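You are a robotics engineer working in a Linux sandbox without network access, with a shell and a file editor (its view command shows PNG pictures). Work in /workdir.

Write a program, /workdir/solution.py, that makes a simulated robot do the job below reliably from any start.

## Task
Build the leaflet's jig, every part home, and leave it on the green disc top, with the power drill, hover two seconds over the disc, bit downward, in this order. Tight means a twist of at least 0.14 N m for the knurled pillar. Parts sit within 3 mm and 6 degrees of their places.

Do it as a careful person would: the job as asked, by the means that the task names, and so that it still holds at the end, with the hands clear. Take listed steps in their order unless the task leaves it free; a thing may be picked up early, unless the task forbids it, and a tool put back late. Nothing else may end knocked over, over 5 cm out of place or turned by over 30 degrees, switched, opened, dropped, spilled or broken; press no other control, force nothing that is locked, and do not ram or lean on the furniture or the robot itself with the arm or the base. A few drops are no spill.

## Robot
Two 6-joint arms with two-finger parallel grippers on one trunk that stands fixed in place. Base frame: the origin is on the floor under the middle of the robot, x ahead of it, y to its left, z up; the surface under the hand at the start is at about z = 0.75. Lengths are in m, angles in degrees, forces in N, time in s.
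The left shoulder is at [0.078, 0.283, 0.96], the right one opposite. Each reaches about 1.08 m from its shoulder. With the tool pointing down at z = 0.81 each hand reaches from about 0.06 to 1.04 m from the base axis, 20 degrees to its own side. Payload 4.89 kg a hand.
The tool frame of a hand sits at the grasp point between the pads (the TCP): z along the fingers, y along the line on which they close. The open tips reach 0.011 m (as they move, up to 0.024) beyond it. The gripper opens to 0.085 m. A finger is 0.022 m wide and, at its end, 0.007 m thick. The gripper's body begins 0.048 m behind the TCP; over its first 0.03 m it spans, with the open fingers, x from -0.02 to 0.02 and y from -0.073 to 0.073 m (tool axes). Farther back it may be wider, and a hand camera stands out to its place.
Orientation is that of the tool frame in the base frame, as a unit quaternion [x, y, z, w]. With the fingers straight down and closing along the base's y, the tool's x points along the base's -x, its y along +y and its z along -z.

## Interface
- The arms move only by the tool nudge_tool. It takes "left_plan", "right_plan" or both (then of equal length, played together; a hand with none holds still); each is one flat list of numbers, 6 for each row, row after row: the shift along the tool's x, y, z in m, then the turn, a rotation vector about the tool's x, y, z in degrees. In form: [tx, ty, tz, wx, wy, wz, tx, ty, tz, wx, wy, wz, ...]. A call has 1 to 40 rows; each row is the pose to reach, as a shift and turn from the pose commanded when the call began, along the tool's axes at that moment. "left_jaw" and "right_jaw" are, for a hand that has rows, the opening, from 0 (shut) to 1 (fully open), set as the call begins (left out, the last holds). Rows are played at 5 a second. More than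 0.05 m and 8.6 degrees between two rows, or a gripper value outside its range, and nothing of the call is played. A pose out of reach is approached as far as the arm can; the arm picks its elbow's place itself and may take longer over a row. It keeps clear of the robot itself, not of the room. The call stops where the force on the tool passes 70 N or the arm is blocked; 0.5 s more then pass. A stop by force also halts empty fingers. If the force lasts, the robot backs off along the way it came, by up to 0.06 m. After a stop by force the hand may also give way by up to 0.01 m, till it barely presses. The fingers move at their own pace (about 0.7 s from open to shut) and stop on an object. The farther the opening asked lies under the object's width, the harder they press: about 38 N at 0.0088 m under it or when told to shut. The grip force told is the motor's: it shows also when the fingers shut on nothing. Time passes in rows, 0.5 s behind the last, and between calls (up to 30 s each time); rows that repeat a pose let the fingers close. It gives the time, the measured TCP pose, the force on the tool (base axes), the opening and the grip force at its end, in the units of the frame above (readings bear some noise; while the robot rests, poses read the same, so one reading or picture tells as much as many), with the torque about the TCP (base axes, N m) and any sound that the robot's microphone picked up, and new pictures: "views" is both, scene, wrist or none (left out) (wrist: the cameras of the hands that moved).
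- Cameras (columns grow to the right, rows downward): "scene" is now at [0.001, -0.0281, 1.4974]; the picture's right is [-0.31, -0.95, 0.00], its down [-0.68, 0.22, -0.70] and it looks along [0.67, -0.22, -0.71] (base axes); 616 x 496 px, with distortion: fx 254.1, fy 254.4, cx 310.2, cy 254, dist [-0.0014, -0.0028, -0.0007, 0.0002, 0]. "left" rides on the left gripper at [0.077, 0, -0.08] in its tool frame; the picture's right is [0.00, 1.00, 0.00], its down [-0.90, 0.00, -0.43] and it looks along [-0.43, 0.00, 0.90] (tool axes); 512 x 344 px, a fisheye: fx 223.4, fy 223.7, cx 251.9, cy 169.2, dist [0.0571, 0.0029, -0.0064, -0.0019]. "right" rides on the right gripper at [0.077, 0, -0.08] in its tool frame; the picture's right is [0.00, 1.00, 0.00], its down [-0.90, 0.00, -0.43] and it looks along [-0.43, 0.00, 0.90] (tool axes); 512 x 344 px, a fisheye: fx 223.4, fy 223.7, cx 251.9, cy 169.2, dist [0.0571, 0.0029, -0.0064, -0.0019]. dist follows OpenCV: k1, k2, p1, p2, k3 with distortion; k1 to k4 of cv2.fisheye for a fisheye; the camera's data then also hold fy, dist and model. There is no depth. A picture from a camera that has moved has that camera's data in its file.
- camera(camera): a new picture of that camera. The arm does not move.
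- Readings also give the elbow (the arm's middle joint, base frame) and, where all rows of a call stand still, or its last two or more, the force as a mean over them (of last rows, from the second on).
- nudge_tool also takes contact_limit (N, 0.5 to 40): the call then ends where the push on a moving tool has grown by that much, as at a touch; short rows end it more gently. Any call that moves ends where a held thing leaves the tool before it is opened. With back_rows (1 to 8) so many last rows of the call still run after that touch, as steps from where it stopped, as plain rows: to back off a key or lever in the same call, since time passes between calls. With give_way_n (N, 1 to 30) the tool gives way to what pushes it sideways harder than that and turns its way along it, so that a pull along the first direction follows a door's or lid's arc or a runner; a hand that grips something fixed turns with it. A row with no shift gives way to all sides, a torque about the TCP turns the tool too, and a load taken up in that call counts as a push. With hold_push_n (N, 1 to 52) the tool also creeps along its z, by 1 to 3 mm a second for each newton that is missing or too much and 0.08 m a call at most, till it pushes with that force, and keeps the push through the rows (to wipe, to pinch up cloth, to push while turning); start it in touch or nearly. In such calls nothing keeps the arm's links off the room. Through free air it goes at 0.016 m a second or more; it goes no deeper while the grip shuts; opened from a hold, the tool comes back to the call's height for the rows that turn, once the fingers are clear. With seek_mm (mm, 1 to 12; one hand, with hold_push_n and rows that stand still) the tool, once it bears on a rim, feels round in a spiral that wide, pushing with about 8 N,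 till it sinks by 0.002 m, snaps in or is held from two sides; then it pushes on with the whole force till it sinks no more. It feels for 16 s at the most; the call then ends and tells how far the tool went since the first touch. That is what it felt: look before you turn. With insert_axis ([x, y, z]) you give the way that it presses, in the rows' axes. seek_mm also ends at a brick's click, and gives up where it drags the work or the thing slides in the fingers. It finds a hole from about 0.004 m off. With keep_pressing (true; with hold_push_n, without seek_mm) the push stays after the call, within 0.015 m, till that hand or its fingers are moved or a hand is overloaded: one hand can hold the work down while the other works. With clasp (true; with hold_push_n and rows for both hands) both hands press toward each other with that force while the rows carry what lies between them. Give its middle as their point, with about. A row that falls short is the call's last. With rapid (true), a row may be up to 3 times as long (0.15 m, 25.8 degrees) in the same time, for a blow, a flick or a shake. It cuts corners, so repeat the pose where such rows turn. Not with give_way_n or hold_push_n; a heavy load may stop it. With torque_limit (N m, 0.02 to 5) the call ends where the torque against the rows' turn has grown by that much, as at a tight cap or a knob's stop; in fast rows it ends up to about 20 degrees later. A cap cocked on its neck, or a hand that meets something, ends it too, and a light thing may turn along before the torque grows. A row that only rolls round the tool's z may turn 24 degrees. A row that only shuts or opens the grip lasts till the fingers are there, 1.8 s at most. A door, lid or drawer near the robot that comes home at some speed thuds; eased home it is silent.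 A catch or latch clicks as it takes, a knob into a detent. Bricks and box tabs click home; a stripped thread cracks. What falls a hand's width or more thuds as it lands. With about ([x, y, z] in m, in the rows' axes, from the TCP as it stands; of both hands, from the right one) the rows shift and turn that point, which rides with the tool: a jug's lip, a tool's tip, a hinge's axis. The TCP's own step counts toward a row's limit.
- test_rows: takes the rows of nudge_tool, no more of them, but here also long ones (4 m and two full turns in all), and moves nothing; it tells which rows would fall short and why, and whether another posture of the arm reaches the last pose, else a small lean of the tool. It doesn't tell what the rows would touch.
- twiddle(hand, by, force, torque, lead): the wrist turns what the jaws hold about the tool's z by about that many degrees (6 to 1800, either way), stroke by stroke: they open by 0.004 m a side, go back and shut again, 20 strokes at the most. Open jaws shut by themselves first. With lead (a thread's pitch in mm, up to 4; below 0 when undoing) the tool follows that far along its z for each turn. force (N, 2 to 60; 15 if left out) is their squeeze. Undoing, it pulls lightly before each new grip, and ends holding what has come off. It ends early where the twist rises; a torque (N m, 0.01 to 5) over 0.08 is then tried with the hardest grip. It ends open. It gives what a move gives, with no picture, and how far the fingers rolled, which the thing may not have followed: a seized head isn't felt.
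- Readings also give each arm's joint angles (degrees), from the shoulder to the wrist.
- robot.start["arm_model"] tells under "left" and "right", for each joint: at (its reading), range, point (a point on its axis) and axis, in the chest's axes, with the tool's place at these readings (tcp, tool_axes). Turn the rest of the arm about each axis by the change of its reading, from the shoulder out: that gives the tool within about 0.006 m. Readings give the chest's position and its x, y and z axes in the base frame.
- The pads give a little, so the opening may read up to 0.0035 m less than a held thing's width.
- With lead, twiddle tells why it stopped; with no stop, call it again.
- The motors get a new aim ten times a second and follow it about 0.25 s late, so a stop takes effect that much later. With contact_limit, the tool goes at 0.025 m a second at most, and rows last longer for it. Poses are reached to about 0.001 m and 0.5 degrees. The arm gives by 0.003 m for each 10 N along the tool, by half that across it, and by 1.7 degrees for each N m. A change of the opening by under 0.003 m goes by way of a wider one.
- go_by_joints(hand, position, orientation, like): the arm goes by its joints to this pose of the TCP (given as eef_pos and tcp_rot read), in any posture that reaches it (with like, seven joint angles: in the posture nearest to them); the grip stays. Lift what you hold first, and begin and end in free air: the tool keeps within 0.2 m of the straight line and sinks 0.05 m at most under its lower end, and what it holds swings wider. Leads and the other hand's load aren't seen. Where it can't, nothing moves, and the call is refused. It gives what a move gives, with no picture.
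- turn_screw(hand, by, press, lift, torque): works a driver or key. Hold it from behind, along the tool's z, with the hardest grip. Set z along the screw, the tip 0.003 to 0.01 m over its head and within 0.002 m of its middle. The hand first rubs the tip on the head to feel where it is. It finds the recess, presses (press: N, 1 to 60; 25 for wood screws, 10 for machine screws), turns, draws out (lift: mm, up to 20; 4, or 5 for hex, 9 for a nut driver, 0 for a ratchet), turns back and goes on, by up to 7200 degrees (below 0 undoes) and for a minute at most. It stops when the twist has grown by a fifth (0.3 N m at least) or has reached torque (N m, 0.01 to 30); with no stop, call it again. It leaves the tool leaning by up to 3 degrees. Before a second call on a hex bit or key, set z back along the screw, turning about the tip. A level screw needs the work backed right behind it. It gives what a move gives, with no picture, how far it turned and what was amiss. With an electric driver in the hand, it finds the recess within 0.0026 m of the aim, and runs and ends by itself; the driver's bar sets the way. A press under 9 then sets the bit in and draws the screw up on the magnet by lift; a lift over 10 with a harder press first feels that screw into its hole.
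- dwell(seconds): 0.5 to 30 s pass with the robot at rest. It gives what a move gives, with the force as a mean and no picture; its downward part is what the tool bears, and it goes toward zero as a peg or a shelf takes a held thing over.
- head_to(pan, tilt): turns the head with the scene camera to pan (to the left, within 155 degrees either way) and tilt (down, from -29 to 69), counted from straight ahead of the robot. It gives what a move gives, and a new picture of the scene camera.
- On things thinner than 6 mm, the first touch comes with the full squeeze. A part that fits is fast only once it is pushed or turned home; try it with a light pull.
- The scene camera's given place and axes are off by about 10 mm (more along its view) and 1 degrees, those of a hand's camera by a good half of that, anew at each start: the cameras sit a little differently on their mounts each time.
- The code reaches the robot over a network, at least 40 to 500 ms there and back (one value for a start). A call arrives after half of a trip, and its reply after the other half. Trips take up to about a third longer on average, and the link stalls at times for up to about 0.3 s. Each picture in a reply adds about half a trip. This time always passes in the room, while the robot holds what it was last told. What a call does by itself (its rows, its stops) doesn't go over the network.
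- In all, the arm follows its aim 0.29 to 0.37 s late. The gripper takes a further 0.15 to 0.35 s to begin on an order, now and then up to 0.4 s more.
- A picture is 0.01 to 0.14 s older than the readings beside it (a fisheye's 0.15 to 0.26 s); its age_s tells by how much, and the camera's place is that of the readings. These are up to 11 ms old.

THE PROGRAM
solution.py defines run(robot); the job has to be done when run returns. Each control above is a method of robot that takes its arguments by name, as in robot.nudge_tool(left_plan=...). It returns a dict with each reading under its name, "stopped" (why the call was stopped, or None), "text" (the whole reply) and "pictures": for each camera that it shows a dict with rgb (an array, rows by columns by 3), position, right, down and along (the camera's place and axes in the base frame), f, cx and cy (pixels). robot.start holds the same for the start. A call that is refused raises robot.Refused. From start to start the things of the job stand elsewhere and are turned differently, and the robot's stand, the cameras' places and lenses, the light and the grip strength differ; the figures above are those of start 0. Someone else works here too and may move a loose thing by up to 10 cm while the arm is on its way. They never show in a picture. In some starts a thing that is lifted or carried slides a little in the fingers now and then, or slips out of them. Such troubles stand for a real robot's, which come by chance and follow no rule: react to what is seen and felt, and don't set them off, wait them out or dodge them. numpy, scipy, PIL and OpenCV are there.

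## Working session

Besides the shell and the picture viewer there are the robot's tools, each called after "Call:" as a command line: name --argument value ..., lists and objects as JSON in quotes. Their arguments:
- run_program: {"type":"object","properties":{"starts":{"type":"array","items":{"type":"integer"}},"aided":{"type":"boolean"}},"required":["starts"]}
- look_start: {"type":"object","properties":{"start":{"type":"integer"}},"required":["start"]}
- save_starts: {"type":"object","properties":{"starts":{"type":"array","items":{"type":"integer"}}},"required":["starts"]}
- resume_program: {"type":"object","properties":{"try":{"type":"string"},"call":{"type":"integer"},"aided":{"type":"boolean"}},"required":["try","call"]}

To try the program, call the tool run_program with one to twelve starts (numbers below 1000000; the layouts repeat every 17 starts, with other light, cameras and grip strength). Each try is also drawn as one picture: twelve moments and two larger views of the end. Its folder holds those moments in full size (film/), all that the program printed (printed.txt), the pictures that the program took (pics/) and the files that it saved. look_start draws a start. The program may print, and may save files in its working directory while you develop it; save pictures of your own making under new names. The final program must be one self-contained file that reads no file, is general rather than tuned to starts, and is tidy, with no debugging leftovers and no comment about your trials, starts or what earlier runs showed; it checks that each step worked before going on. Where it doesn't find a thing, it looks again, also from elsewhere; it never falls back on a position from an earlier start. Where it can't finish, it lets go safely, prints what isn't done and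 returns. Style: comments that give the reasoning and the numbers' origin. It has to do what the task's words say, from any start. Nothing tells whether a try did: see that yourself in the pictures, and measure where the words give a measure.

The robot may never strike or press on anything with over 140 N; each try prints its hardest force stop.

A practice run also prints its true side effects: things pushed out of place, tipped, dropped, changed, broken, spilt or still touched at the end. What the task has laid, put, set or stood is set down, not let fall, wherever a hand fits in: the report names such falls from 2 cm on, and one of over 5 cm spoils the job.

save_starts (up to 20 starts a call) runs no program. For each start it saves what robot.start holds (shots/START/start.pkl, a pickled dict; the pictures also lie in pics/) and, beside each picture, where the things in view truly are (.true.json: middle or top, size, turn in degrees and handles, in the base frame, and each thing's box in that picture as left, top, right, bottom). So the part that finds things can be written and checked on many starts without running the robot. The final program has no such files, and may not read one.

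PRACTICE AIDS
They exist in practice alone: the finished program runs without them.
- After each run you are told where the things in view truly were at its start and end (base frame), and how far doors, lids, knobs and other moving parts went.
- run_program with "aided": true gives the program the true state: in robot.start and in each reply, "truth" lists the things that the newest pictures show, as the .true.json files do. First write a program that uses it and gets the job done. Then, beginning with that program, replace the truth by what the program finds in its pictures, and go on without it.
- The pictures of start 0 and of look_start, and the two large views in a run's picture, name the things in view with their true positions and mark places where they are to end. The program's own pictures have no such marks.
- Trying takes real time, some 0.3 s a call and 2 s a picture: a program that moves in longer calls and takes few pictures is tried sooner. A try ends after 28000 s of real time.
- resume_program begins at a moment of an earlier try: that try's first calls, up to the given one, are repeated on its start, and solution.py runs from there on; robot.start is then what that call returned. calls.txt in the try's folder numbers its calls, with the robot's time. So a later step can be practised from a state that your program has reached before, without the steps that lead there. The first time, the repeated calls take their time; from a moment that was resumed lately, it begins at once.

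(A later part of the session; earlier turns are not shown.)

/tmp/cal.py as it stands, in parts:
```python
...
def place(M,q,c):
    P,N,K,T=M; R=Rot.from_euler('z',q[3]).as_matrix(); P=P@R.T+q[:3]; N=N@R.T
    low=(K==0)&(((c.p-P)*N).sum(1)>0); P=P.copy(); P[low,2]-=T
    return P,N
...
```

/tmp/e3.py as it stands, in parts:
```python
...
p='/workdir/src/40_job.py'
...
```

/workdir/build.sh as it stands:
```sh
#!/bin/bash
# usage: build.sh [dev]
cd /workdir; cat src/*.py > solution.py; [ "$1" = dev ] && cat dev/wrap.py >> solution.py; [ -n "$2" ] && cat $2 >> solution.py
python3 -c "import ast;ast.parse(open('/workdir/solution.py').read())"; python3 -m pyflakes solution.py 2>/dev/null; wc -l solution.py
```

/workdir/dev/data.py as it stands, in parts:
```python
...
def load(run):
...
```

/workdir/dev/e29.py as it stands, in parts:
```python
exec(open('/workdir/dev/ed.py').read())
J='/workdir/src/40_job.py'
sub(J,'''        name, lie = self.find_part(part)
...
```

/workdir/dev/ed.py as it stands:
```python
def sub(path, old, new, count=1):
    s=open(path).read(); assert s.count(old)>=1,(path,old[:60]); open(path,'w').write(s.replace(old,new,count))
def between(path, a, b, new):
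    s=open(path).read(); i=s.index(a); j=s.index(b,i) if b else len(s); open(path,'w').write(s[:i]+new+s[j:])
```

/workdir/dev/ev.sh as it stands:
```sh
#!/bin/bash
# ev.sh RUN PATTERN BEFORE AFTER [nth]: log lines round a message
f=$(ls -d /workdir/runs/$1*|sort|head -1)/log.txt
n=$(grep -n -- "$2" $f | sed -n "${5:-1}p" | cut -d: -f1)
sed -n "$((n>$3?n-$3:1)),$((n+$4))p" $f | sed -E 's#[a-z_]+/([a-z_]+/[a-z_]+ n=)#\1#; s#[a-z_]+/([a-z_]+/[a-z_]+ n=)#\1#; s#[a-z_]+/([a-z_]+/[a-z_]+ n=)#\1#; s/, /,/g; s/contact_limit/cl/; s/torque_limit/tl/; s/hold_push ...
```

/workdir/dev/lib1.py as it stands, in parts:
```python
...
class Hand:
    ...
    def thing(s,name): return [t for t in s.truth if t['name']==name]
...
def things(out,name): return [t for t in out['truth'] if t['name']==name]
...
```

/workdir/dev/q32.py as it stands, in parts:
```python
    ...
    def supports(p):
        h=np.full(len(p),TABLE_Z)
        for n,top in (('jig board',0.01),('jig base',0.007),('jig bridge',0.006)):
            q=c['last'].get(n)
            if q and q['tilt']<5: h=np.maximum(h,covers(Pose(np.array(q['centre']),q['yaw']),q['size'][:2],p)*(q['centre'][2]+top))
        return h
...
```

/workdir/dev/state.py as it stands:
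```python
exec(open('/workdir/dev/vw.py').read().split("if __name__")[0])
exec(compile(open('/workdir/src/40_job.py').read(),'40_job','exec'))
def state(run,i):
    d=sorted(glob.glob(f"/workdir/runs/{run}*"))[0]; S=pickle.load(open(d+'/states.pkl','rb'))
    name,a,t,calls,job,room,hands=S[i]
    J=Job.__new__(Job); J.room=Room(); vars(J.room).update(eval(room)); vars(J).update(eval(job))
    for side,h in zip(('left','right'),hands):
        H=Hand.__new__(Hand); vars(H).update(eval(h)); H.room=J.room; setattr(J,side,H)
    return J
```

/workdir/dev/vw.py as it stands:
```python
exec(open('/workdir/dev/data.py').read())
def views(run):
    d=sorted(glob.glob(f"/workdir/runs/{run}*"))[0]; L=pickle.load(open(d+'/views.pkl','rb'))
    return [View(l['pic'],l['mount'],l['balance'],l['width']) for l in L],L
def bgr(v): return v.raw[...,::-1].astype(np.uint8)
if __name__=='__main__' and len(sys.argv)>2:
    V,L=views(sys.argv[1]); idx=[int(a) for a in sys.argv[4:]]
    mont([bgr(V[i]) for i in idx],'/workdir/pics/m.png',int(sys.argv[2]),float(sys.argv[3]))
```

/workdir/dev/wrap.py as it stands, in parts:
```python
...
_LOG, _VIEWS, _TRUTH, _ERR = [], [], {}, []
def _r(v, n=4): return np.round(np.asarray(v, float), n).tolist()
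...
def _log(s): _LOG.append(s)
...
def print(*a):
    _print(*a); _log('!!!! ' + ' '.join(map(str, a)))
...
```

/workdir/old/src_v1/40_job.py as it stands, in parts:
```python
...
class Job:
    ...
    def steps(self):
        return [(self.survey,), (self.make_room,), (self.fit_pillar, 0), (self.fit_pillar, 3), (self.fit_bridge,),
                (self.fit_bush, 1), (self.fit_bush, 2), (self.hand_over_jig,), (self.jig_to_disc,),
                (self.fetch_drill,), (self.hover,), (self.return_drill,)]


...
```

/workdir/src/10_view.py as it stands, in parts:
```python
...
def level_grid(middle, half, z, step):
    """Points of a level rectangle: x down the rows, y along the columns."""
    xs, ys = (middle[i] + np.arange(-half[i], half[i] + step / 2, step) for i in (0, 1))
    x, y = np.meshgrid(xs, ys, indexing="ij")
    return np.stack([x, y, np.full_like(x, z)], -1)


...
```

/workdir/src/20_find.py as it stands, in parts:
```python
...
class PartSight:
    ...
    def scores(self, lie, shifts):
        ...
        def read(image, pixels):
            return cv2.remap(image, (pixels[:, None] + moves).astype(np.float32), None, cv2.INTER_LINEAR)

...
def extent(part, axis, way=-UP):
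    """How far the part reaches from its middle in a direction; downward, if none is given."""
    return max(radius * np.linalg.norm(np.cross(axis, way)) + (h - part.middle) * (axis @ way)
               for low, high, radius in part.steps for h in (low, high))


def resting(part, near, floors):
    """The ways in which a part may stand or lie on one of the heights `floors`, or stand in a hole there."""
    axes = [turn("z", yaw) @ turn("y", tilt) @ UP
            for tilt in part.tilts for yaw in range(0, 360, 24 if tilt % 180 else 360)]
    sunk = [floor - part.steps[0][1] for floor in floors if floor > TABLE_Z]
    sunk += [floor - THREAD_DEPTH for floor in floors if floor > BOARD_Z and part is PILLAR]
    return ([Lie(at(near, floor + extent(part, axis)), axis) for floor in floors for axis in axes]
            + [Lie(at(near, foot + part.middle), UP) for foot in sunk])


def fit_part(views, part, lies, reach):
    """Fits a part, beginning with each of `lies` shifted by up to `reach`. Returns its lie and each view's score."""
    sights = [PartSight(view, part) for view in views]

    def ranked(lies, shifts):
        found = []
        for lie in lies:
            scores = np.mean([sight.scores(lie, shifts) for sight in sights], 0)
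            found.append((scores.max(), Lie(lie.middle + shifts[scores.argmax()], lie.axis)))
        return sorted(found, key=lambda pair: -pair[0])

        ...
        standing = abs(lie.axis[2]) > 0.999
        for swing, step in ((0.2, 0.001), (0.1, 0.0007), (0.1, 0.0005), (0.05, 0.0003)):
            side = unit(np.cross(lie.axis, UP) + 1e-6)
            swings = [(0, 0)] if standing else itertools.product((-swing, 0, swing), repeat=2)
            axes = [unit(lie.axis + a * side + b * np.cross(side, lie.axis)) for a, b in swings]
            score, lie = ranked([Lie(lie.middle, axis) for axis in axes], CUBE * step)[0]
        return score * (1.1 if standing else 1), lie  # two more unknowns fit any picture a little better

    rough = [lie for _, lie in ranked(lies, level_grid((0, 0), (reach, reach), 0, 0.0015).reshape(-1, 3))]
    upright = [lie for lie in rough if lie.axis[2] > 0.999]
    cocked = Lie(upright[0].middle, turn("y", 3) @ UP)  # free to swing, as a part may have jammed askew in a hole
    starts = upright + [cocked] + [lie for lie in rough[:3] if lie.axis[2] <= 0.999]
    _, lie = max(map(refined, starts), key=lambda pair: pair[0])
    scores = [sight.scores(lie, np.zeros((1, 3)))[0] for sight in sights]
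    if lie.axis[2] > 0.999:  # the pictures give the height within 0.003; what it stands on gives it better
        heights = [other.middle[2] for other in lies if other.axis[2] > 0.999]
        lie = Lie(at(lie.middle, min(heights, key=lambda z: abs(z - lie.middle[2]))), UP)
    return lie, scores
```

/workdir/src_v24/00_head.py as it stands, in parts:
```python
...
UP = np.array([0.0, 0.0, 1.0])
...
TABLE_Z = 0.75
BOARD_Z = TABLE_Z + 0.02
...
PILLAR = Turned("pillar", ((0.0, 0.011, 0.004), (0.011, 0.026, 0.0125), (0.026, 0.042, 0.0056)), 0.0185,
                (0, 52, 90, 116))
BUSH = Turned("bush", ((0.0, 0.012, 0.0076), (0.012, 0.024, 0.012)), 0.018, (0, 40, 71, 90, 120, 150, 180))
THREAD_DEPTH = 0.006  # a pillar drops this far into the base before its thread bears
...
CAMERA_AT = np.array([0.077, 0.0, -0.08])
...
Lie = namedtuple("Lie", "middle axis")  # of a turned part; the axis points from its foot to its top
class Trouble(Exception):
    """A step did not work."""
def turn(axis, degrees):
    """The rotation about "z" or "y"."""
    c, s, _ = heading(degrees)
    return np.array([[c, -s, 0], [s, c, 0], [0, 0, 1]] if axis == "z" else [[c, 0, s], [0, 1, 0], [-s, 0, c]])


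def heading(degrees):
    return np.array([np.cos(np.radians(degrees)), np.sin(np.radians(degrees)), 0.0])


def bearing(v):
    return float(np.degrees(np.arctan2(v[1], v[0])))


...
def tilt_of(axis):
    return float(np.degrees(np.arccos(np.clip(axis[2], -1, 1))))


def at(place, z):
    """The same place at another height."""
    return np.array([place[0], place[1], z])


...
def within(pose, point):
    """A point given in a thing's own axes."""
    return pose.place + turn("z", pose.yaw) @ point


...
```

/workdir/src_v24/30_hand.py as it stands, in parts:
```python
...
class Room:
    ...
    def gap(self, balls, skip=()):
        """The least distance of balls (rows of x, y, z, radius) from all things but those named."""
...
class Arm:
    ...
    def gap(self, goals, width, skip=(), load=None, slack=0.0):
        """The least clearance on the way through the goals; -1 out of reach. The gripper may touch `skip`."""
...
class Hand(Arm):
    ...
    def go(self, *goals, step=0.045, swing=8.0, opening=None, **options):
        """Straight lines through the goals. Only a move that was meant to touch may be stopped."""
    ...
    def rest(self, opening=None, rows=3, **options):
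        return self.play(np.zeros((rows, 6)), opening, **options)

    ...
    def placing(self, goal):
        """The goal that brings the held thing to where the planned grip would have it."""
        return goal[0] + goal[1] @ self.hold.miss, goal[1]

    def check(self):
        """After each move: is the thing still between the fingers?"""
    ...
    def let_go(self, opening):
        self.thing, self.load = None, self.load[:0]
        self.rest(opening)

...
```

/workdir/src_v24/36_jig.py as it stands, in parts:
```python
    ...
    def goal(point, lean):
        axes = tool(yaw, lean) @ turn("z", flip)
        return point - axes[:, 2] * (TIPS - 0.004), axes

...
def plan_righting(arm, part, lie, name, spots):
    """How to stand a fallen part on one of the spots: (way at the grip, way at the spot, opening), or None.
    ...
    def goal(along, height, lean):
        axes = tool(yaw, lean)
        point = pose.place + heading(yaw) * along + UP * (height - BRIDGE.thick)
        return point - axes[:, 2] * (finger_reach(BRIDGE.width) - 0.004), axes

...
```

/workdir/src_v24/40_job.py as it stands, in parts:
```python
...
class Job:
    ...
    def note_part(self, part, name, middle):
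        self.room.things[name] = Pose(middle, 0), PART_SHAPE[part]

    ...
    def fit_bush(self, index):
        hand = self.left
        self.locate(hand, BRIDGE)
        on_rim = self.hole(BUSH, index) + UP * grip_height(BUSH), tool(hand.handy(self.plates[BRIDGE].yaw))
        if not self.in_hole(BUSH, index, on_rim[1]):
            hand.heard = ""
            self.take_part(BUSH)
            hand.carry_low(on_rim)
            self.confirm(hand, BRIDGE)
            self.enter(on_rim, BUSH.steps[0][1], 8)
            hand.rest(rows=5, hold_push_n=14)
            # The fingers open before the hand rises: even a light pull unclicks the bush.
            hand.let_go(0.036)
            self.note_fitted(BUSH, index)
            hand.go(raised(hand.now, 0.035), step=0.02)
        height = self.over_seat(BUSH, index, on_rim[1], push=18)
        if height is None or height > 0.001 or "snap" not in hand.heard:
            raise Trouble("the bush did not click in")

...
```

```bash
cd /workdir && python3 - <<'E'
exec(open('dev/ed.py').read())
sub('src/40_job.py','''            hand.rest(rows=5, hold_push_n=14)
''','''            hand.rest(rows=5, hold_push_n=14)
            if "snap" not in hand.heard and hand.place[2] > hand.placing(on_rim)[0][2] - BUSH.steps[0][1]:
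                raise Trouble("the bush jams on its way in")
''')
E
W=210 dev/ev.sh 032_start79 "does not go down" 22 34 | grep -v 'travel/go\|look_at/rest\|^view'
```

```text
TRUE knurled pillar [0.758,0.203,0.794] yaw -11.0 tilt 0
match_plate [0.7611,0.2641,0.784] -94.4 [0.59,0.41,0.35,0.59]
match_plate [0.6824,0.2604,0.782] -90.5 [0.89,0.37,0.37,0.89]
face 0.97 -0.26
match_plate [0.6825,0.26,0.782] -90.4 [0.68,0.33,0.33,0.41]
384.6 l take_plate/go n=3  p=[0.6828,0.2606,0.8255] yaw=-90.5 lean=0.2 F=[-0.8,1.0,0.3] T=[0.0,-0.01,0.01] w=0.0561 g=0.0 
387.8 l feel/go n=12 {'cl': 6} p=[0.6827,0.2614,0.7933] yaw=-90.5 lean=0.2 F=[0.0,0.7,0.3] T=[0.0,0.0,-0.01] w=0.0561 g=0.0 
389.8 l grasp/rest n=3 0.031 p=[0.6826,0.2614,0.7934] yaw=-90.5 lean=0.3 F=[0.1,0.1,0.4] T=[-0.13,0.05,-0.04] w=0.0399 g=27.6 
391.1 l carry_low/go n=2  p=[0.6827,0.2613,0.8011] yaw=-90.5 lean=0.3 F=[-0.2,0.0,-2.5] T=[-0.02,0.0,0.0] w=0.0399 g=28.2 
392.9 l carry_low/go n=5 {'cl': 4} p=[0.6821,0.2708,0.8014] yaw=-94.3 lean=0.3 F=[-1.1,-0.3,-0.6] T=[0.01,-0.02,0.01] w=0.0399 g=28.5 
TRUE jig bridge [0.682,0.27,0.784] yaw -94.0 tilt 0
match_plate [0.761,0.264,0.784] -94.5 [0.36,0.14,0.29]
394.6 l carry_low/go n=2  p=[0.6821,0.2707,0.8013] yaw=-94.3 lean=0.3 F=[-0.1,-0.2,-1.7] T=[0.04,0.0,0.01] w=0.0399 g=28.0 
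400.2 l carry_low/go n=12 {'cl': 4} p=[0.7608,0.2644,0.8538] yaw=-94.3 lean=0.3 F=[0.2,-0.7,-1.5] T=[0.04,0.01,-0.04] w=0.0399 g=27.5 
401.4 l enter/go n=2  p=[0.7609,0.2644,0.8537] yaw=-94.3 lean=0.3 F=[-0.5,0.5,-2.4] T=[0.0,0.0,0.0] w=0.0399 g=27.6 
404.6 l feel/go n=14 {'cl': 4} p=[0.7617,0.2651,0.8254] yaw=-94.3 lean=0.3 F=[0.4,0.3,-2.1] T=[0.01,0.02,0.02] w=0.0399 g=27.9 ["row 13: touch
406.4 l fit_bridge/rest n=5 {'push': 10} p=[0.7616,0.265,0.8254] yaw=-94.3 lean=0.3 F=[1.0,2.2,7.2] T=[-0.01,0.05,0.0] w=0.0399 g=28.1 
!!!! fit bridge: the bridge does not go down over the pins
410.9 l put_back/go n=18  p=[0.6804,0.27,0.8075] yaw=-94.8 lean=0.4 F=[-0.4,-0.1,-2.0] T=[0.0,-0.05,-0.01] w=0.0399 g=27.9 
412.9 l put_back/go n=6  p=[0.6823,0.2666,0.8104] yaw=-92.9 lean=0.4 F=[-0.5,-0.6,-1.6] T=[-0.03,0.04,-0.01] w=0.0399 g=27.8 
414.1 l set_down/go n=2  p=[0.682,0.2625,0.81] yaw=-90.8 lean=0.3 F=[0.1,-0.3,-1.2] T=[0.01,-0.01,-0.02] w=0.0399 g=27.3 
416.1 l feel/go n=11 {'cl': 3} p=[0.6819,0.2616,0.7973] yaw=-90.8 lean=0.4 F=[-0.5,-0.3,-1.6] T=[-0.01,0.0,0.01] w=0.0399 g=27.6 ["row 7: touch
417.9 l let_go/rest n=3 0.056 p=[0.6827,0.2613,0.7974] yaw=-90.8 lean=0.4 F=[-0.0,0.0,-0.2] T=[0.02,0.02,-0.01] w=0.0565 g=0.1 
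419.5 l withdraw/go n=4  p=[0.6826,0.2616,0.8388] yaw=-90.8 lean=0.4 F=[0.3,0.5,-0.6] T=[0.02,0.01,-0.02] w=0.0565 g=0.0 
TRUE jig base [0.762,0.264,0.777] yaw -94.0 tilt 0
TRUE jig bridge [0.683,0.261,0.776] yaw -91.0 tilt 0
TRUE knurled pillar [0.766,0.326,0.794] yaw -115.0 tilt 0
TRUE knurled pillar [0.757,0.203,0.794] yaw -11.0 tilt 0
match_plate None [0.0,0.0,0.0,0.19]
match_plate [0.7602,0.2638,0.784] -94.4 [0.62,0.39,0.37,0.62]
match_plate [0.6818,0.2603,0.782] -91.0 [0.9,0.34,0.37,0.9]
face 0.97 -0.22
match_plate [0.6813,0.2601,0.782] -91.0 [0.68,0.33,0.36,0.4]
429.6 l take_plate/go n=2  p=[0.6818,0.2615,0.8227] yaw=-90.9 lean=0.2 F=[0.1,-0.1,0.5] T=[0.0,0.0,0.01] w=0.0564 g=0.1 
432.6 l feel/go n=11 {'cl': 6} p=[0.6832,0.262,0.7936] yaw=-90.9 lean=0.2 F=[0.0,0.1,-0.5] T=[0.02,0.0,-0.02] w=0.0564 g=0.1 
434.4 l grasp/rest n=3 0.031 p=[0.6831,0.262,0.7936] yaw=-90.9 lean=0.2 F=[-0.0,0.1,0.3] T=[-0.01,-0.01,0.0] w=0.0401 g=27.6 
435.7 l carry_low/go n=2  p=[0.6828,0.2616,0.801] yaw=-90.9 lean=0.2 F=[-0.1,0.9,-2.0] T=[0.01,-0.03,0.0] w=0.0401 g=27.9 
437.6 l carry_low/go n=5 {'cl': 4} p=[0.6802,0.2697,0.8021] yaw=-94.2 lean=0.2 F=[0.0,1.0,-2.1] T=[0.03,-0.01,0.0] w=0.0401 g=27.4 
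TRUE jig bridge [0.68,0.268,0.784] yaw -94.0 tilt 0
match_plate [0.76,0.2636,0.784] -94.5 [0.38,0.14,0.3]
439.2 l carry_low/go n=2  p=[0.6802,0.2697,0.802] yaw=-94.2 lean=0.2 F=[-0.6,0.3,-1.8] T=[-0.01,-0.01,-0.01] w=0.0401 g=27.6 
444.7 l carry_low/go n=12 {'cl': 4} p=[0.76,0.265,0.8546] yaw=-94.3 lean=0.2 F=[-0.3,0.4,-1.3] T=[0.01,-0.02,0.0] w=0.0401 g=27.6 
```

```bash
cd /workdir && for r in 032_start84 030_start62 030_start64; do echo == $r; W=190 dev/ev.sh $r "missed the bush" 16 0 | grep -v 'travel/go\|look_at/rest\|^view'; grep -A22 "missed the bush" runs/$r/log.txt | grep "TRUE drill bush\|fit_part"; done
```

```text
== 032_start84
TRUE drill bush [0.712,0.279,0.81] yaw -23.0 tilt 0
TRUE jig board [0.643,0.26,0.76] yaw -90.0 tilt 0
match_plate [0.7108,0.256,0.811] -91.8 [0.67,0.39,0.34,0.67]
TRUE drill bush [0.458,0.086,0.762] yaw 87.0 tilt 0
fit_part [0.4572,0.0843,0.768] tilt 0 az 0 [0.64,0.59] 
score approach_part 0.58
439.6 l approach_part/go n=3  p=[0.4566,0.085,0.8184] yaw=-0.3 lean=0.3 F=[0.0,-1.4,0.4] T=[-0.01,0.0,0.0] w=0.0464 g=0.0 
442.7 l feel/go n=12 {'cl': 6} p=[0.4566,0.0851,0.7877] yaw=-0.3 lean=0.3 F=[0.6,0.0,0.0] T=[-0.02,-0.01,0.03] w=0.0464 g=0.0 
444.6 l grasp/rest n=3 0.015 p=[0.4566,0.0851,0.7877] yaw=-0.3 lean=0.3 F=[0.0,0.0,0.1] T=[0.02,-0.01,-0.01] w=0.0141 g=0.1 
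446.5 l grasp/rest n=3 0.046 p=[0.4566,0.0851,0.7877] yaw=-0.3 lean=0.4 F=[-0.0,-0.1,0.1] T=[0.01,0.01,-0.02] w=0.0458 g=0.2 
!!!! fit bush: the fingers missed the bush 1
        TRUE drill bush [0.468, -0.013, 0.762] yaw 88.0 tilt 0
      fit_part [0.4681, -0.0142, 0.768] tilt 0 az 0 [0.6, 0.59] 
== 030_start62
==== fit_bush (1,) t=433.6
match_plate [0.7541,0.2626,0.811] -99.1 [0.74,0.33,0.35,0.74]
fit_part [0.525,0.1422,0.768] tilt 0 az 0 [0.46,0.51] 
score approach_part 0.54
450.1 l approach_part/go n=2  p=[0.5248,0.1422,0.8182] yaw=-29.9 lean=0.2 F=[-0.8,-0.1,0.0] T=[0.03,0.0,-0.01] w=0.0464 g=0.1 
453.5 l feel/go n=12 {'cl': 6} p=[0.5243,0.1415,0.7875] yaw=-29.9 lean=0.2 F=[-0.8,0.4,-0.3] T=[-0.01,0.0,0.02] w=0.0464 g=0.1 
455.6 l grasp/rest n=3 0.015 p=[0.5242,0.1415,0.7875] yaw=-29.9 lean=0.2 F=[-0.2,-0.1,-0.1] T=[-0.01,0.03,-0.01] w=0.0142 g=0.0 
457.7 l grasp/rest n=3 0.046 p=[0.5242,0.1415,0.7875] yaw=-29.9 lean=0.2 F=[0.2,-0.0,0.3] T=[0.0,-0.01,-0.02] w=0.0467 g=0.1 
!!!! fit bush: the fingers missed the bush 1
        TRUE drill bush [0.484, 0.068, 0.762] yaw 81.0 tilt 0
      fit_part [0.4992, 0.1933, 0.768] tilt 0 az 0 [0.53, 0.5] 
== 030_start64
spot_board [0.6925,0.307,0.77] 0.0 
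spot_parts [[0.554,0.403],[0.854,0.341],[0.51,0.365],[0.51,0.415]] 
spot_parts [[0.524,0.278],[0.566,0.119]] 
fit_part [0.524,0.2783,0.768] tilt 0 az 0 [0.55,0.48] 
score approach_part 0.52
551.6 l approach_part/go n=3  p=[0.5236,0.2781,0.8186] yaw=0.1 lean=0.0 F=[0.5,-0.2,0.3] T=[0.03,-0.03,0.0] w=0.0465 g=0.0 
554.8 l feel/go n=12 {'cl': 6} p=[0.5243,0.2784,0.7875] yaw=0.1 lean=0.0 F=[-0.2,0.3,0.5] T=[0.01,-0.01,0.0] w=0.0465 g=0.1 
556.7 l grasp/rest n=3 0.015 p=[0.5243,0.2784,0.7875] yaw=0.1 lean=0.0 F=[0.0,-0.2,0.0] T=[0.0,-0.01,0.0] w=0.0146 g=0.0 
558.6 l grasp/rest n=3 0.046 p=[0.5243,0.2784,0.7875] yaw=0.1 lean=0.0 F=[-0.1,-0.1,0.1] T=[-0.02,-0.04,0.02] w=0.0462 g=0.1 
!!!! fit bush: the fingers missed the bush 1
        TRUE drill bush [0.532, 0.201, 0.762] yaw -149.0 tilt 0
      fit_part [0.5331, 0.1993, 0.768] tilt 0 az 0 [0.56, 0.48] 
```

```bash
cd /workdir && while pgrep -f dev/q32.py >/dev/null; do sleep 5; done; cut -c1-170 dev/q32.out
```

```text
Still running in the background as job /tmp/bash_jobs.1000/b98b5498dd29 (pid 12259).
```

```bash
cd /workdir && ps aux | grep q32 | cut -c1-150 | head; cut -c1-170 dev/q32.out
```

```text
agent    12116  0.0  0.0   7696  3204 ?        S    04:59   0:00 timeout 3000 python3 dev/q32.py
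agent    12618  0.0  0.0   4320  2612 ?        S    05:10   0:00 grep q32
```

```bash
cd /workdir && kill -- -$(cat /tmp/bash_jobs.1000/b98b5498dd29/pid) 2>/dev/null; while kill -0 12118 2>/dev/null; do sleep 3; done; cut -c1-170 dev/q32.out
```

```text
366 3.9760588624890723
020_start5 22 pillar [0.596, 0.313, 0.771] 0 [0.596 0.315 0.768] 0 [0.38 0.1 ] | [0.596 0.315 0.767] 5 [0.43 0.1 ]
021_start12 36 bush [0.605, 0.176, 0.77] 0 [0.605 0.177 0.776] 0 [0.62 0.5 ] | [0.605 0.177 0.775] 9 [0.63 0.58]
021_start38 22 pillar [0.616, -0.095, 0.771] 0 [ 0.614 -0.096  0.768] 0 [0.47 0.  ] | [ 0.614 -0.096  0.768] 3 [0.52 0.  ]
022_start13 37 pillar [0.524, 0.328, 0.771] 0 [0.525 0.329 0.768] 0 [0.31 0.27] | [0.526 0.329 0.77 ] 3 [0.36 0.27]
022_start34 59 bush [0.521, 0.032, 0.762] 0 [0.522 0.034 0.768] 0 [0.58 0.56] | [0.522 0.033 0.768] 5 [0.65 0.65]
022_start41 34 bush [0.494, 0.125, 0.762] 0 [0.494 0.125 0.768] 0 [0.54 0.5 ] | [0.494 0.126 0.768] 6 [0.54 0.6 ]
025_start40 47 bush [0.477, 0.119, 0.762] 0 [0.477 0.121 0.768] 0 [0.56 0.64] | [0.477 0.121 0.769] 5 [0.59 0.71]
026_start44 20 pillar [0.514, 0.24, 0.771] 0 [0.515 0.239 0.768] 0 [0.34 0.02] | [0.515 0.24  0.764] 7 [0.39 0.01]
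026_start45 14 pillar [0.489, 0.335, 0.771] 0 [0.489 0.334 0.768] 0 [0.3  0.03] | [0.49  0.335 0.767] 3 [0.35 0.03]
026_start51 77 bush [0.517, 0.032, 0.762] 0 [0.518 0.03  0.768] 0 [0.49 0.46] | [0.518 0.03  0.768] 4 [0.5  0.54]
026_start57 14 pillar [0.469, 0.288, 0.771] 0 [0.467 0.288 0.768] 0 [0.32 0.  ] | [0.468 0.288 0.771] 6 [0.37 0.  ]
027_start44 20 pillar [0.514, 0.24, 0.771] 0 [0.516 0.239 0.768] 0 [0.35 0.01] | [0.515 0.24  0.764] 6 [0.41 0.02]
028_start45 14 pillar [0.489, 0.335, 0.771] 0 [0.49  0.334 0.768] 0 [0.29 0.32] | [0.491 0.334 0.769] 5 [0.36 0.33]
028_start55 23 pillar [0.663, 0.111, 0.791] 180 [0.664 0.113 0.788] 0 [0.48 0.24] | [0.665 0.113 0.794] 5 [0.51 0.3 ]
028_start55 53 pillar [0.616, -0.095, 0.771] 0 [ 0.617 -0.093  0.768] 0 [0.46 0.25] | [ 0.617 -0.093  0.769] 3 [0.53 0.26]
028_start58 55 bush [0.494, 0.125, 0.762] 0 [0.493 0.124 0.768] 0 [0.58 0.64] | [0.493 0.124 0.769] 6 [0.64 0.69]
030_start61 30 bush [0.505, 0.356, 0.762] 0 [0.504 0.355 0.768] 0 [0.54 0.45] | [0.504 0.355 0.768] 8 [0.56 0.56]
030_start62 30 bush [0.527, 0.142, 0.762] 0 [0.525 0.142 0.771] 15 [0.46 0.65] | [0.525 0.142 0.771] 15 [0.46 0.65]
030_start62 42 bush [0.484, 0.068, 0.762] 0 [0.483 0.068 0.768] 0 [0.51 0.47] | [0.483 0.068 0.769] 9 [0.52 0.58]
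031_start66 20 pillar [0.503, 0.287, 0.771] 0 [0.502 0.287 0.768] 0 [0.34 0.27] | [0.503 0.286 0.768] 6 [0.37 0.29]
031_start66 35 bush [0.501, -0.046, 0.762] 0 [ 0.501 -0.048  0.768] 0 [0.51 0.54] | [ 0.501 -0.048  0.767] 15 [0.53 0.66]
031_start67 30 bush [0.446, 0.295, 0.762] 0 [0.447 0.296 0.768] 0 [0.51 0.54] | [0.447 0.296 0.767] 6 [0.54 0.64]
032_start80 53 bush [0.605, 0.173, 0.774] 15 [0.606 0.172 0.776] 0 [0.61 0.5 ] | [0.606 0.172 0.777] 14 [0.65 0.64]
032_start80 61 bush [0.758, 0.232, 0.817] 35 [0.757 0.23  0.824] 39 [0.28 0.56] | [0.758 0.23  0.82 ] 23 [0.32 0.52]
032_start80 68 bush [0.758, 0.232, 0.817] 37 [0.758 0.23  0.824] 34 [0.34 0.53] | [0.758 0.229 0.819] 23 [0.39 0.53]
032_start80 76 bush [0.761, 0.239, 0.817] 37 [0.774 0.239 0.802] 21 [0.13 0.47] | [0.766 0.248 0.816] 0 [0.45 0.18]
032_start80 82 bush [0.761, 0.239, 0.817] 37 [0.764 0.244 0.821] 167 [0.2  0.31] | [0.764 0.244 0.821] 164 [0.33 0.32]
032_start80 88 bush [0.761, 0.239, 0.817] 37 [0.773 0.24  0.804] 24 [0.14 0.47] | [0.764 0.244 0.822] 164 [0.37 0.3 ]
032_start80 94 bush [0.761, 0.239, 0.817] 37 [0.772 0.24  0.806] 21 [0.16 0.44] | [0.764 0.244 0.821] 166 [0.37 0.28]
032_start83 35 bush [0.501, -0.046, 0.762] 0 [ 0.503 -0.047  0.768] 0 [0.58 0.55] | [ 0.503 -0.047  0.766] 8 [0.62 0.63]
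032_start90 53 bush [0.636, 0.18, 0.762] 0 [0.635 0.18  0.768] 0 [0.46 0.43] | [0.634 0.18  0.771] 14 [0.47 0.53]
```

```bash
cd /workdir && cp src_v24/20_find.py src/20_find.py && python3 - <<'E'
exec(open('dev/ed.py').read())
between('src/20_find.py','def resting(','    sights = [PartSight','''def resting(part, near, floors):
    """Two kinds of lies: on one of the heights `floors`, and with the foot in a hole there, upright or cocked."""
    def lies(body, floors, tilts):
        axes = [turn("z", yaw) @ turn("y", tilt) @ UP
                for tilt in tilts for yaw in range(0, 360, 24 if tilt % 180 else 360)]
        return [Lie(at(near, floor + extent(body, axis)), axis) for floor in floors for axis in axes]

    sunk = lies(part._replace(steps=part.steps[1:]), [floor for floor in floors if floor > TABLE_Z], (0, 15, 35))
    on_thread = lies(part, [floor - THREAD_DEPTH for floor in floors if floor > BOARD_Z and part is PILLAR], (0,))
    return lies(part, floors, part.tilts), sunk + on_thread


def fit_part(views, part, kinds, reach):
    """Fits a part from the best lies of each kind, shifted by up to `reach`. Returns its lie and each view's score."""
''')
between('src/20_find.py','    rough = [lie for _, lie in ranked(lies, level','    scores = [sight.scores(lie, np.zeros','''    shifts = level_grid((0, 0), (reach, reach), 0, 0.0015).reshape(-1, 3)
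    starts = [lie for lies in kinds for n, (_, lie) in enumerate(ranked(lies, shifts)) if n < 3 or lie.axis[2] > 0.999]
    _, lie = max(map(refined, starts), key=lambda pair: pair[0])
''')
sub('src/20_find.py','for other in lies if other.axis[2] > 0.999]','for other in starts if other.axis[2] > 0.999]')
E
tail -42 src/20_find.py | head -16; (OMP_NUM_THREADS=1 timeout 3000 python3 dev/q32.py > dev/q32.out 2>&1); cut -c1-170 dev/q32.out
```

```text
def resting(part, near, floors):
    """Two kinds of lies: on one of the heights `floors`, and with the foot in a hole there, upright or cocked."""
    def lies(body, floors, tilts):
        axes = [turn("z", yaw) @ turn("y", tilt) @ UP
                for tilt in tilts for yaw in range(0, 360, 24 if tilt % 180 else 360)]
        return [Lie(at(near, floor + extent(body, axis)), axis) for floor in floors for axis in axes]

    sunk = lies(part._replace(steps=part.steps[1:]), [floor for floor in floors if floor > TABLE_Z], (0, 15, 35))
    on_thread = lies(part, [floor - THREAD_DEPTH for floor in floors if floor > BOARD_Z and part is PILLAR], (0,))
    return lies(part, floors, part.tilts), sunk + on_thread


def fit_part(views, part, kinds, reach):
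    """Fits a part from the best lies of each kind, shifted by up to `reach`. Returns its lie and each view's score."""
Still running in the background as job /tmp/bash_jobs.1000/f1735bc6a698 (pid 12691).
```

```bash
cd /workdir && cut -c1-170 dev/q32.out
```

```text
366 4.73046311914208
030_start62 30 bush [0.527, 0.142, 0.762] 0 [0.525 0.142 0.771] 15 [0.46 0.65] | [0.525 0.142 0.771] 15 [0.46 0.65]
032_start80 53 bush [0.605, 0.173, 0.774] 15 [0.606 0.172 0.776] 0 [0.61 0.5 ] | [0.606 0.172 0.776] 11 [0.65 0.63]
032_start80 61 bush [0.758, 0.232, 0.817] 35 [0.757 0.23  0.824] 39 [0.28 0.56] | [0.758 0.23  0.82 ] 24 [0.32 0.53]
032_start80 68 bush [0.758, 0.232, 0.817] 37 [0.758 0.23  0.824] 34 [0.34 0.53] | [0.758 0.229 0.82 ] 25 [0.38 0.53]
032_start80 76 bush [0.761, 0.239, 0.817] 37 [0.774 0.239 0.802] 21 [0.13 0.47] | [0.766 0.248 0.816] 0 [0.45 0.18]
032_start80 82 bush [0.761, 0.239, 0.817] 37 [0.764 0.244 0.821] 167 [0.2  0.31] | [0.764 0.244 0.821] 164 [0.33 0.32]
032_start80 88 bush [0.761, 0.239, 0.817] 37 [0.773 0.24  0.804] 24 [0.14 0.47] | [0.765 0.244 0.822] 26 [0.29 0.39]
032_start80 94 bush [0.761, 0.239, 0.817] 37 [0.772 0.24  0.806] 21 [0.16 0.44] | [0.764 0.244 0.821] 166 [0.37 0.28]
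```

```bash
cd /workdir && cat > dev/q35.py <<'E'
exec(open('/workdir/dev/state.py').read())
S=pickle.load(open('/workdir/runs/032_start80/states.pkl','rb')); print([s[0] for s in S])
J=state('032_start80',5); H=J.left; print(J.room.things.keys(),J.plates)
V,L=views('032_start80')
for i in (53,61,68,76,82,88,94):
    cam=L[i]['place']+L[i]['axes']@CAMERA_AT; near=at(cam,0.8)
    floors = set(J.supports(near + np.array([0.02 * heading(yaw) for yaw in range(0, 360, 45)])))
    lie,s=fit_part(V[i:i+2],BUSH,resting(BUSH,near,floors),0.018)
    name='bush 1'; J.note_part(BUSH,name,lie.middle)
    spots = [within(J.board, (x, y, 0)) for x in (-0.08, -0.05) for y in (-0.065, 0, 0.065)]
    spots += [at(within(J.board, (-0.17, y, 0)), TABLE_Z) for y in (-0.07, 0, 0.07)]
    spots = [spot for spot in spots if J.room.gap(np.array([[*spot, 0]]), (name, "board", "table")) > 0.03]
    t=time.time(); p=plan_righting(H,BUSH,lie,name,spots)
    print(i,floors,lie.middle,round(tilt_of(lie.axis)),round(bearing(lie.axis)),np.round(s,2),p and (p[0][0][0],p[0][0][1][:,2],p[1][0][0],p[2]),round(time.time()-t,1))
E
OMP_NUM_THREADS=1 python3 dev/q35.py
```

```text
['survey', 'fit_pillar', 'fit_pillar', 'fit_bridge', 'fit_bush', 'return_drill', 'clear_hands']
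dict_keys(['base', 'board', 'drill', 'bush 2', 'bush 1']) {Plate(name='base', length=0.176, width=0.054, thick=0.014, holes=((-0.062, 0.0042), (-0.022, 0.0069), (0.022, 0.0069), (0.062, 0.0042)), channel=2): Pose(place=array([0.7541, 0.2154, 0.784 ]), yaw=-108.00498898896696), Plate(name='bridge', length=0.16, width=0.04, thick=0.012, holes=((-0.062, 0.0064), (-0.022, 0.0081), (0.022, 0.0081), (0.062, 0.0064)), channel=0): Pose(place=array([0.7541, 0.2154, 0.811 ]), yaw=-108.00498898896696)}
53 {np.float64(0.77)} [0.6064 0.1724 0.7761] 11 -176 [0.65 0.63] (array([0.6045, 0.1722, 0.796 ]), array([ 0.0945,  0.0072, -0.9955]), array([0.6134, 0.146 , 0.8079]), 0.037) 0.1
61 {np.float64(0.811), np.float64(0.784)} [0.7568 0.2301 0.8211] 24 96 [0.38 0.48] (array([0.7564, 0.2342, 0.8407]), array([ 0.0233, -0.2066, -0.9781]), array([0.6115, 0.1418, 0.8076]), 0.037) 0.1
68 {np.float64(0.811), np.float64(0.784)} [0.7585 0.2292 0.8204] 25 113 [0.38 0.53] (array([0.7568, 0.2332, 0.8399]), array([ 0.0846, -0.2002, -0.9761]), array([0.6137, 0.1422, 0.8075]), 0.037) 0.1
76 {np.float64(0.811), np.float64(0.784)} [0.7657 0.2479 0.817 ] 0 0 [0.45 0.18] None 0.1
82 {np.float64(0.811)} [0.7643 0.2441 0.8215] 164 -30 [0.33 0.32] (array([0.7722, 0.2396, 0.8427]), array([-0.3912,  0.2277, -0.8917]), array([0.6188, 0.2886, 0.7962]), 0.037) 0.1
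88 {np.float64(0.811), np.float64(0.784)} [0.7643 0.2441 0.8219] 26 156 [0.29 0.38] (array([0.7602, 0.2459, 0.8414]), array([ 0.2064, -0.0908, -0.9743]), array([0.6154, 0.1437, 0.8075]), 0.037) 0.1
94 {np.float64(0.811), np.float64(0.784)} [0.7637 0.2438 0.8214] 166 -25 [0.37 0.28] (array([0.7722, 0.2397, 0.8429]), array([-0.4259,  0.2018, -0.882 ]), array([0.6189, 0.2889, 0.7959]), 0.037) 0.1
```

```bash
cd /workdir && cat > dev/x_cock.py <<'E'

_enter = Job.enter
_DONE = []
def _enter2(self, goal, depth, push):
    hand = self.left
    seed = int(abs(self.robot.start['left_eef_pos'][1]) * 1e4)
    if hand.thing.startswith('bush') and len(_DONE) < 2 and not any('!!!! fit bush' in l for l in _LOG[_DONE[-1] if _DONE and _DONE[-1] > max(i for i, l in enumerate(_LOG) if l.startswith('====')) else max(i for i, l in enumerate(_LOG) if l.startswith('====')):]):
        _DONE.append(len(_LOG))
        rng = np.random.default_rng(seed + len(_DONE))
        off = heading(rng.uniform(0, 360)) * rng.uniform(0.003, 0.0075)
        _log(f"INJECT off {_r(off)}")
        hand.go((goal[0] + off + UP * 0.003, goal[1]), step=0.01)
        hand.rest(0.04); hand.rest(0.0145); hand.check()
    return _enter(self, goal, depth, push)
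def _enter3(self, goal, depth, push):
    hand = self.left
    step = max(i for i, l in enumerate(_LOG) if l.startswith('===='))
    if hand.thing.startswith('bush') and step not in _DONE:
        _DONE.append(step)
        rng = np.random.default_rng(int(abs(self.robot.start['left_eef_pos'][1]) * 1e4) + len(_DONE))
        off = heading(rng.uniform(0, 360)) * rng.uniform(0.003, 0.0075)
        _log(f"INJECT off {_r(off)}")
        hand.go((goal[0] + off + UP * 0.003, goal[1]), step=0.01)
        hand.lost = hand.thing, hand.place
        hand.let_go(0.046)
        raise Trouble("injected drop")
    return _enter(self, goal, depth, push)
Job.enter = _enter3
Job.hover_drill = Job.jig_to_disc = lambda self: None
E
python3 - <<'E'
s=open('/workdir/dev/x_cock.py').read()
i=s.index('def _enter2'); j=s.index('def _enter3')
open('/workdir/dev/x_cock.py','w').write(s[:i]+s[j:])
E
./build.sh dev dev/x_cock.py
```

```text
2058 solution.py
```

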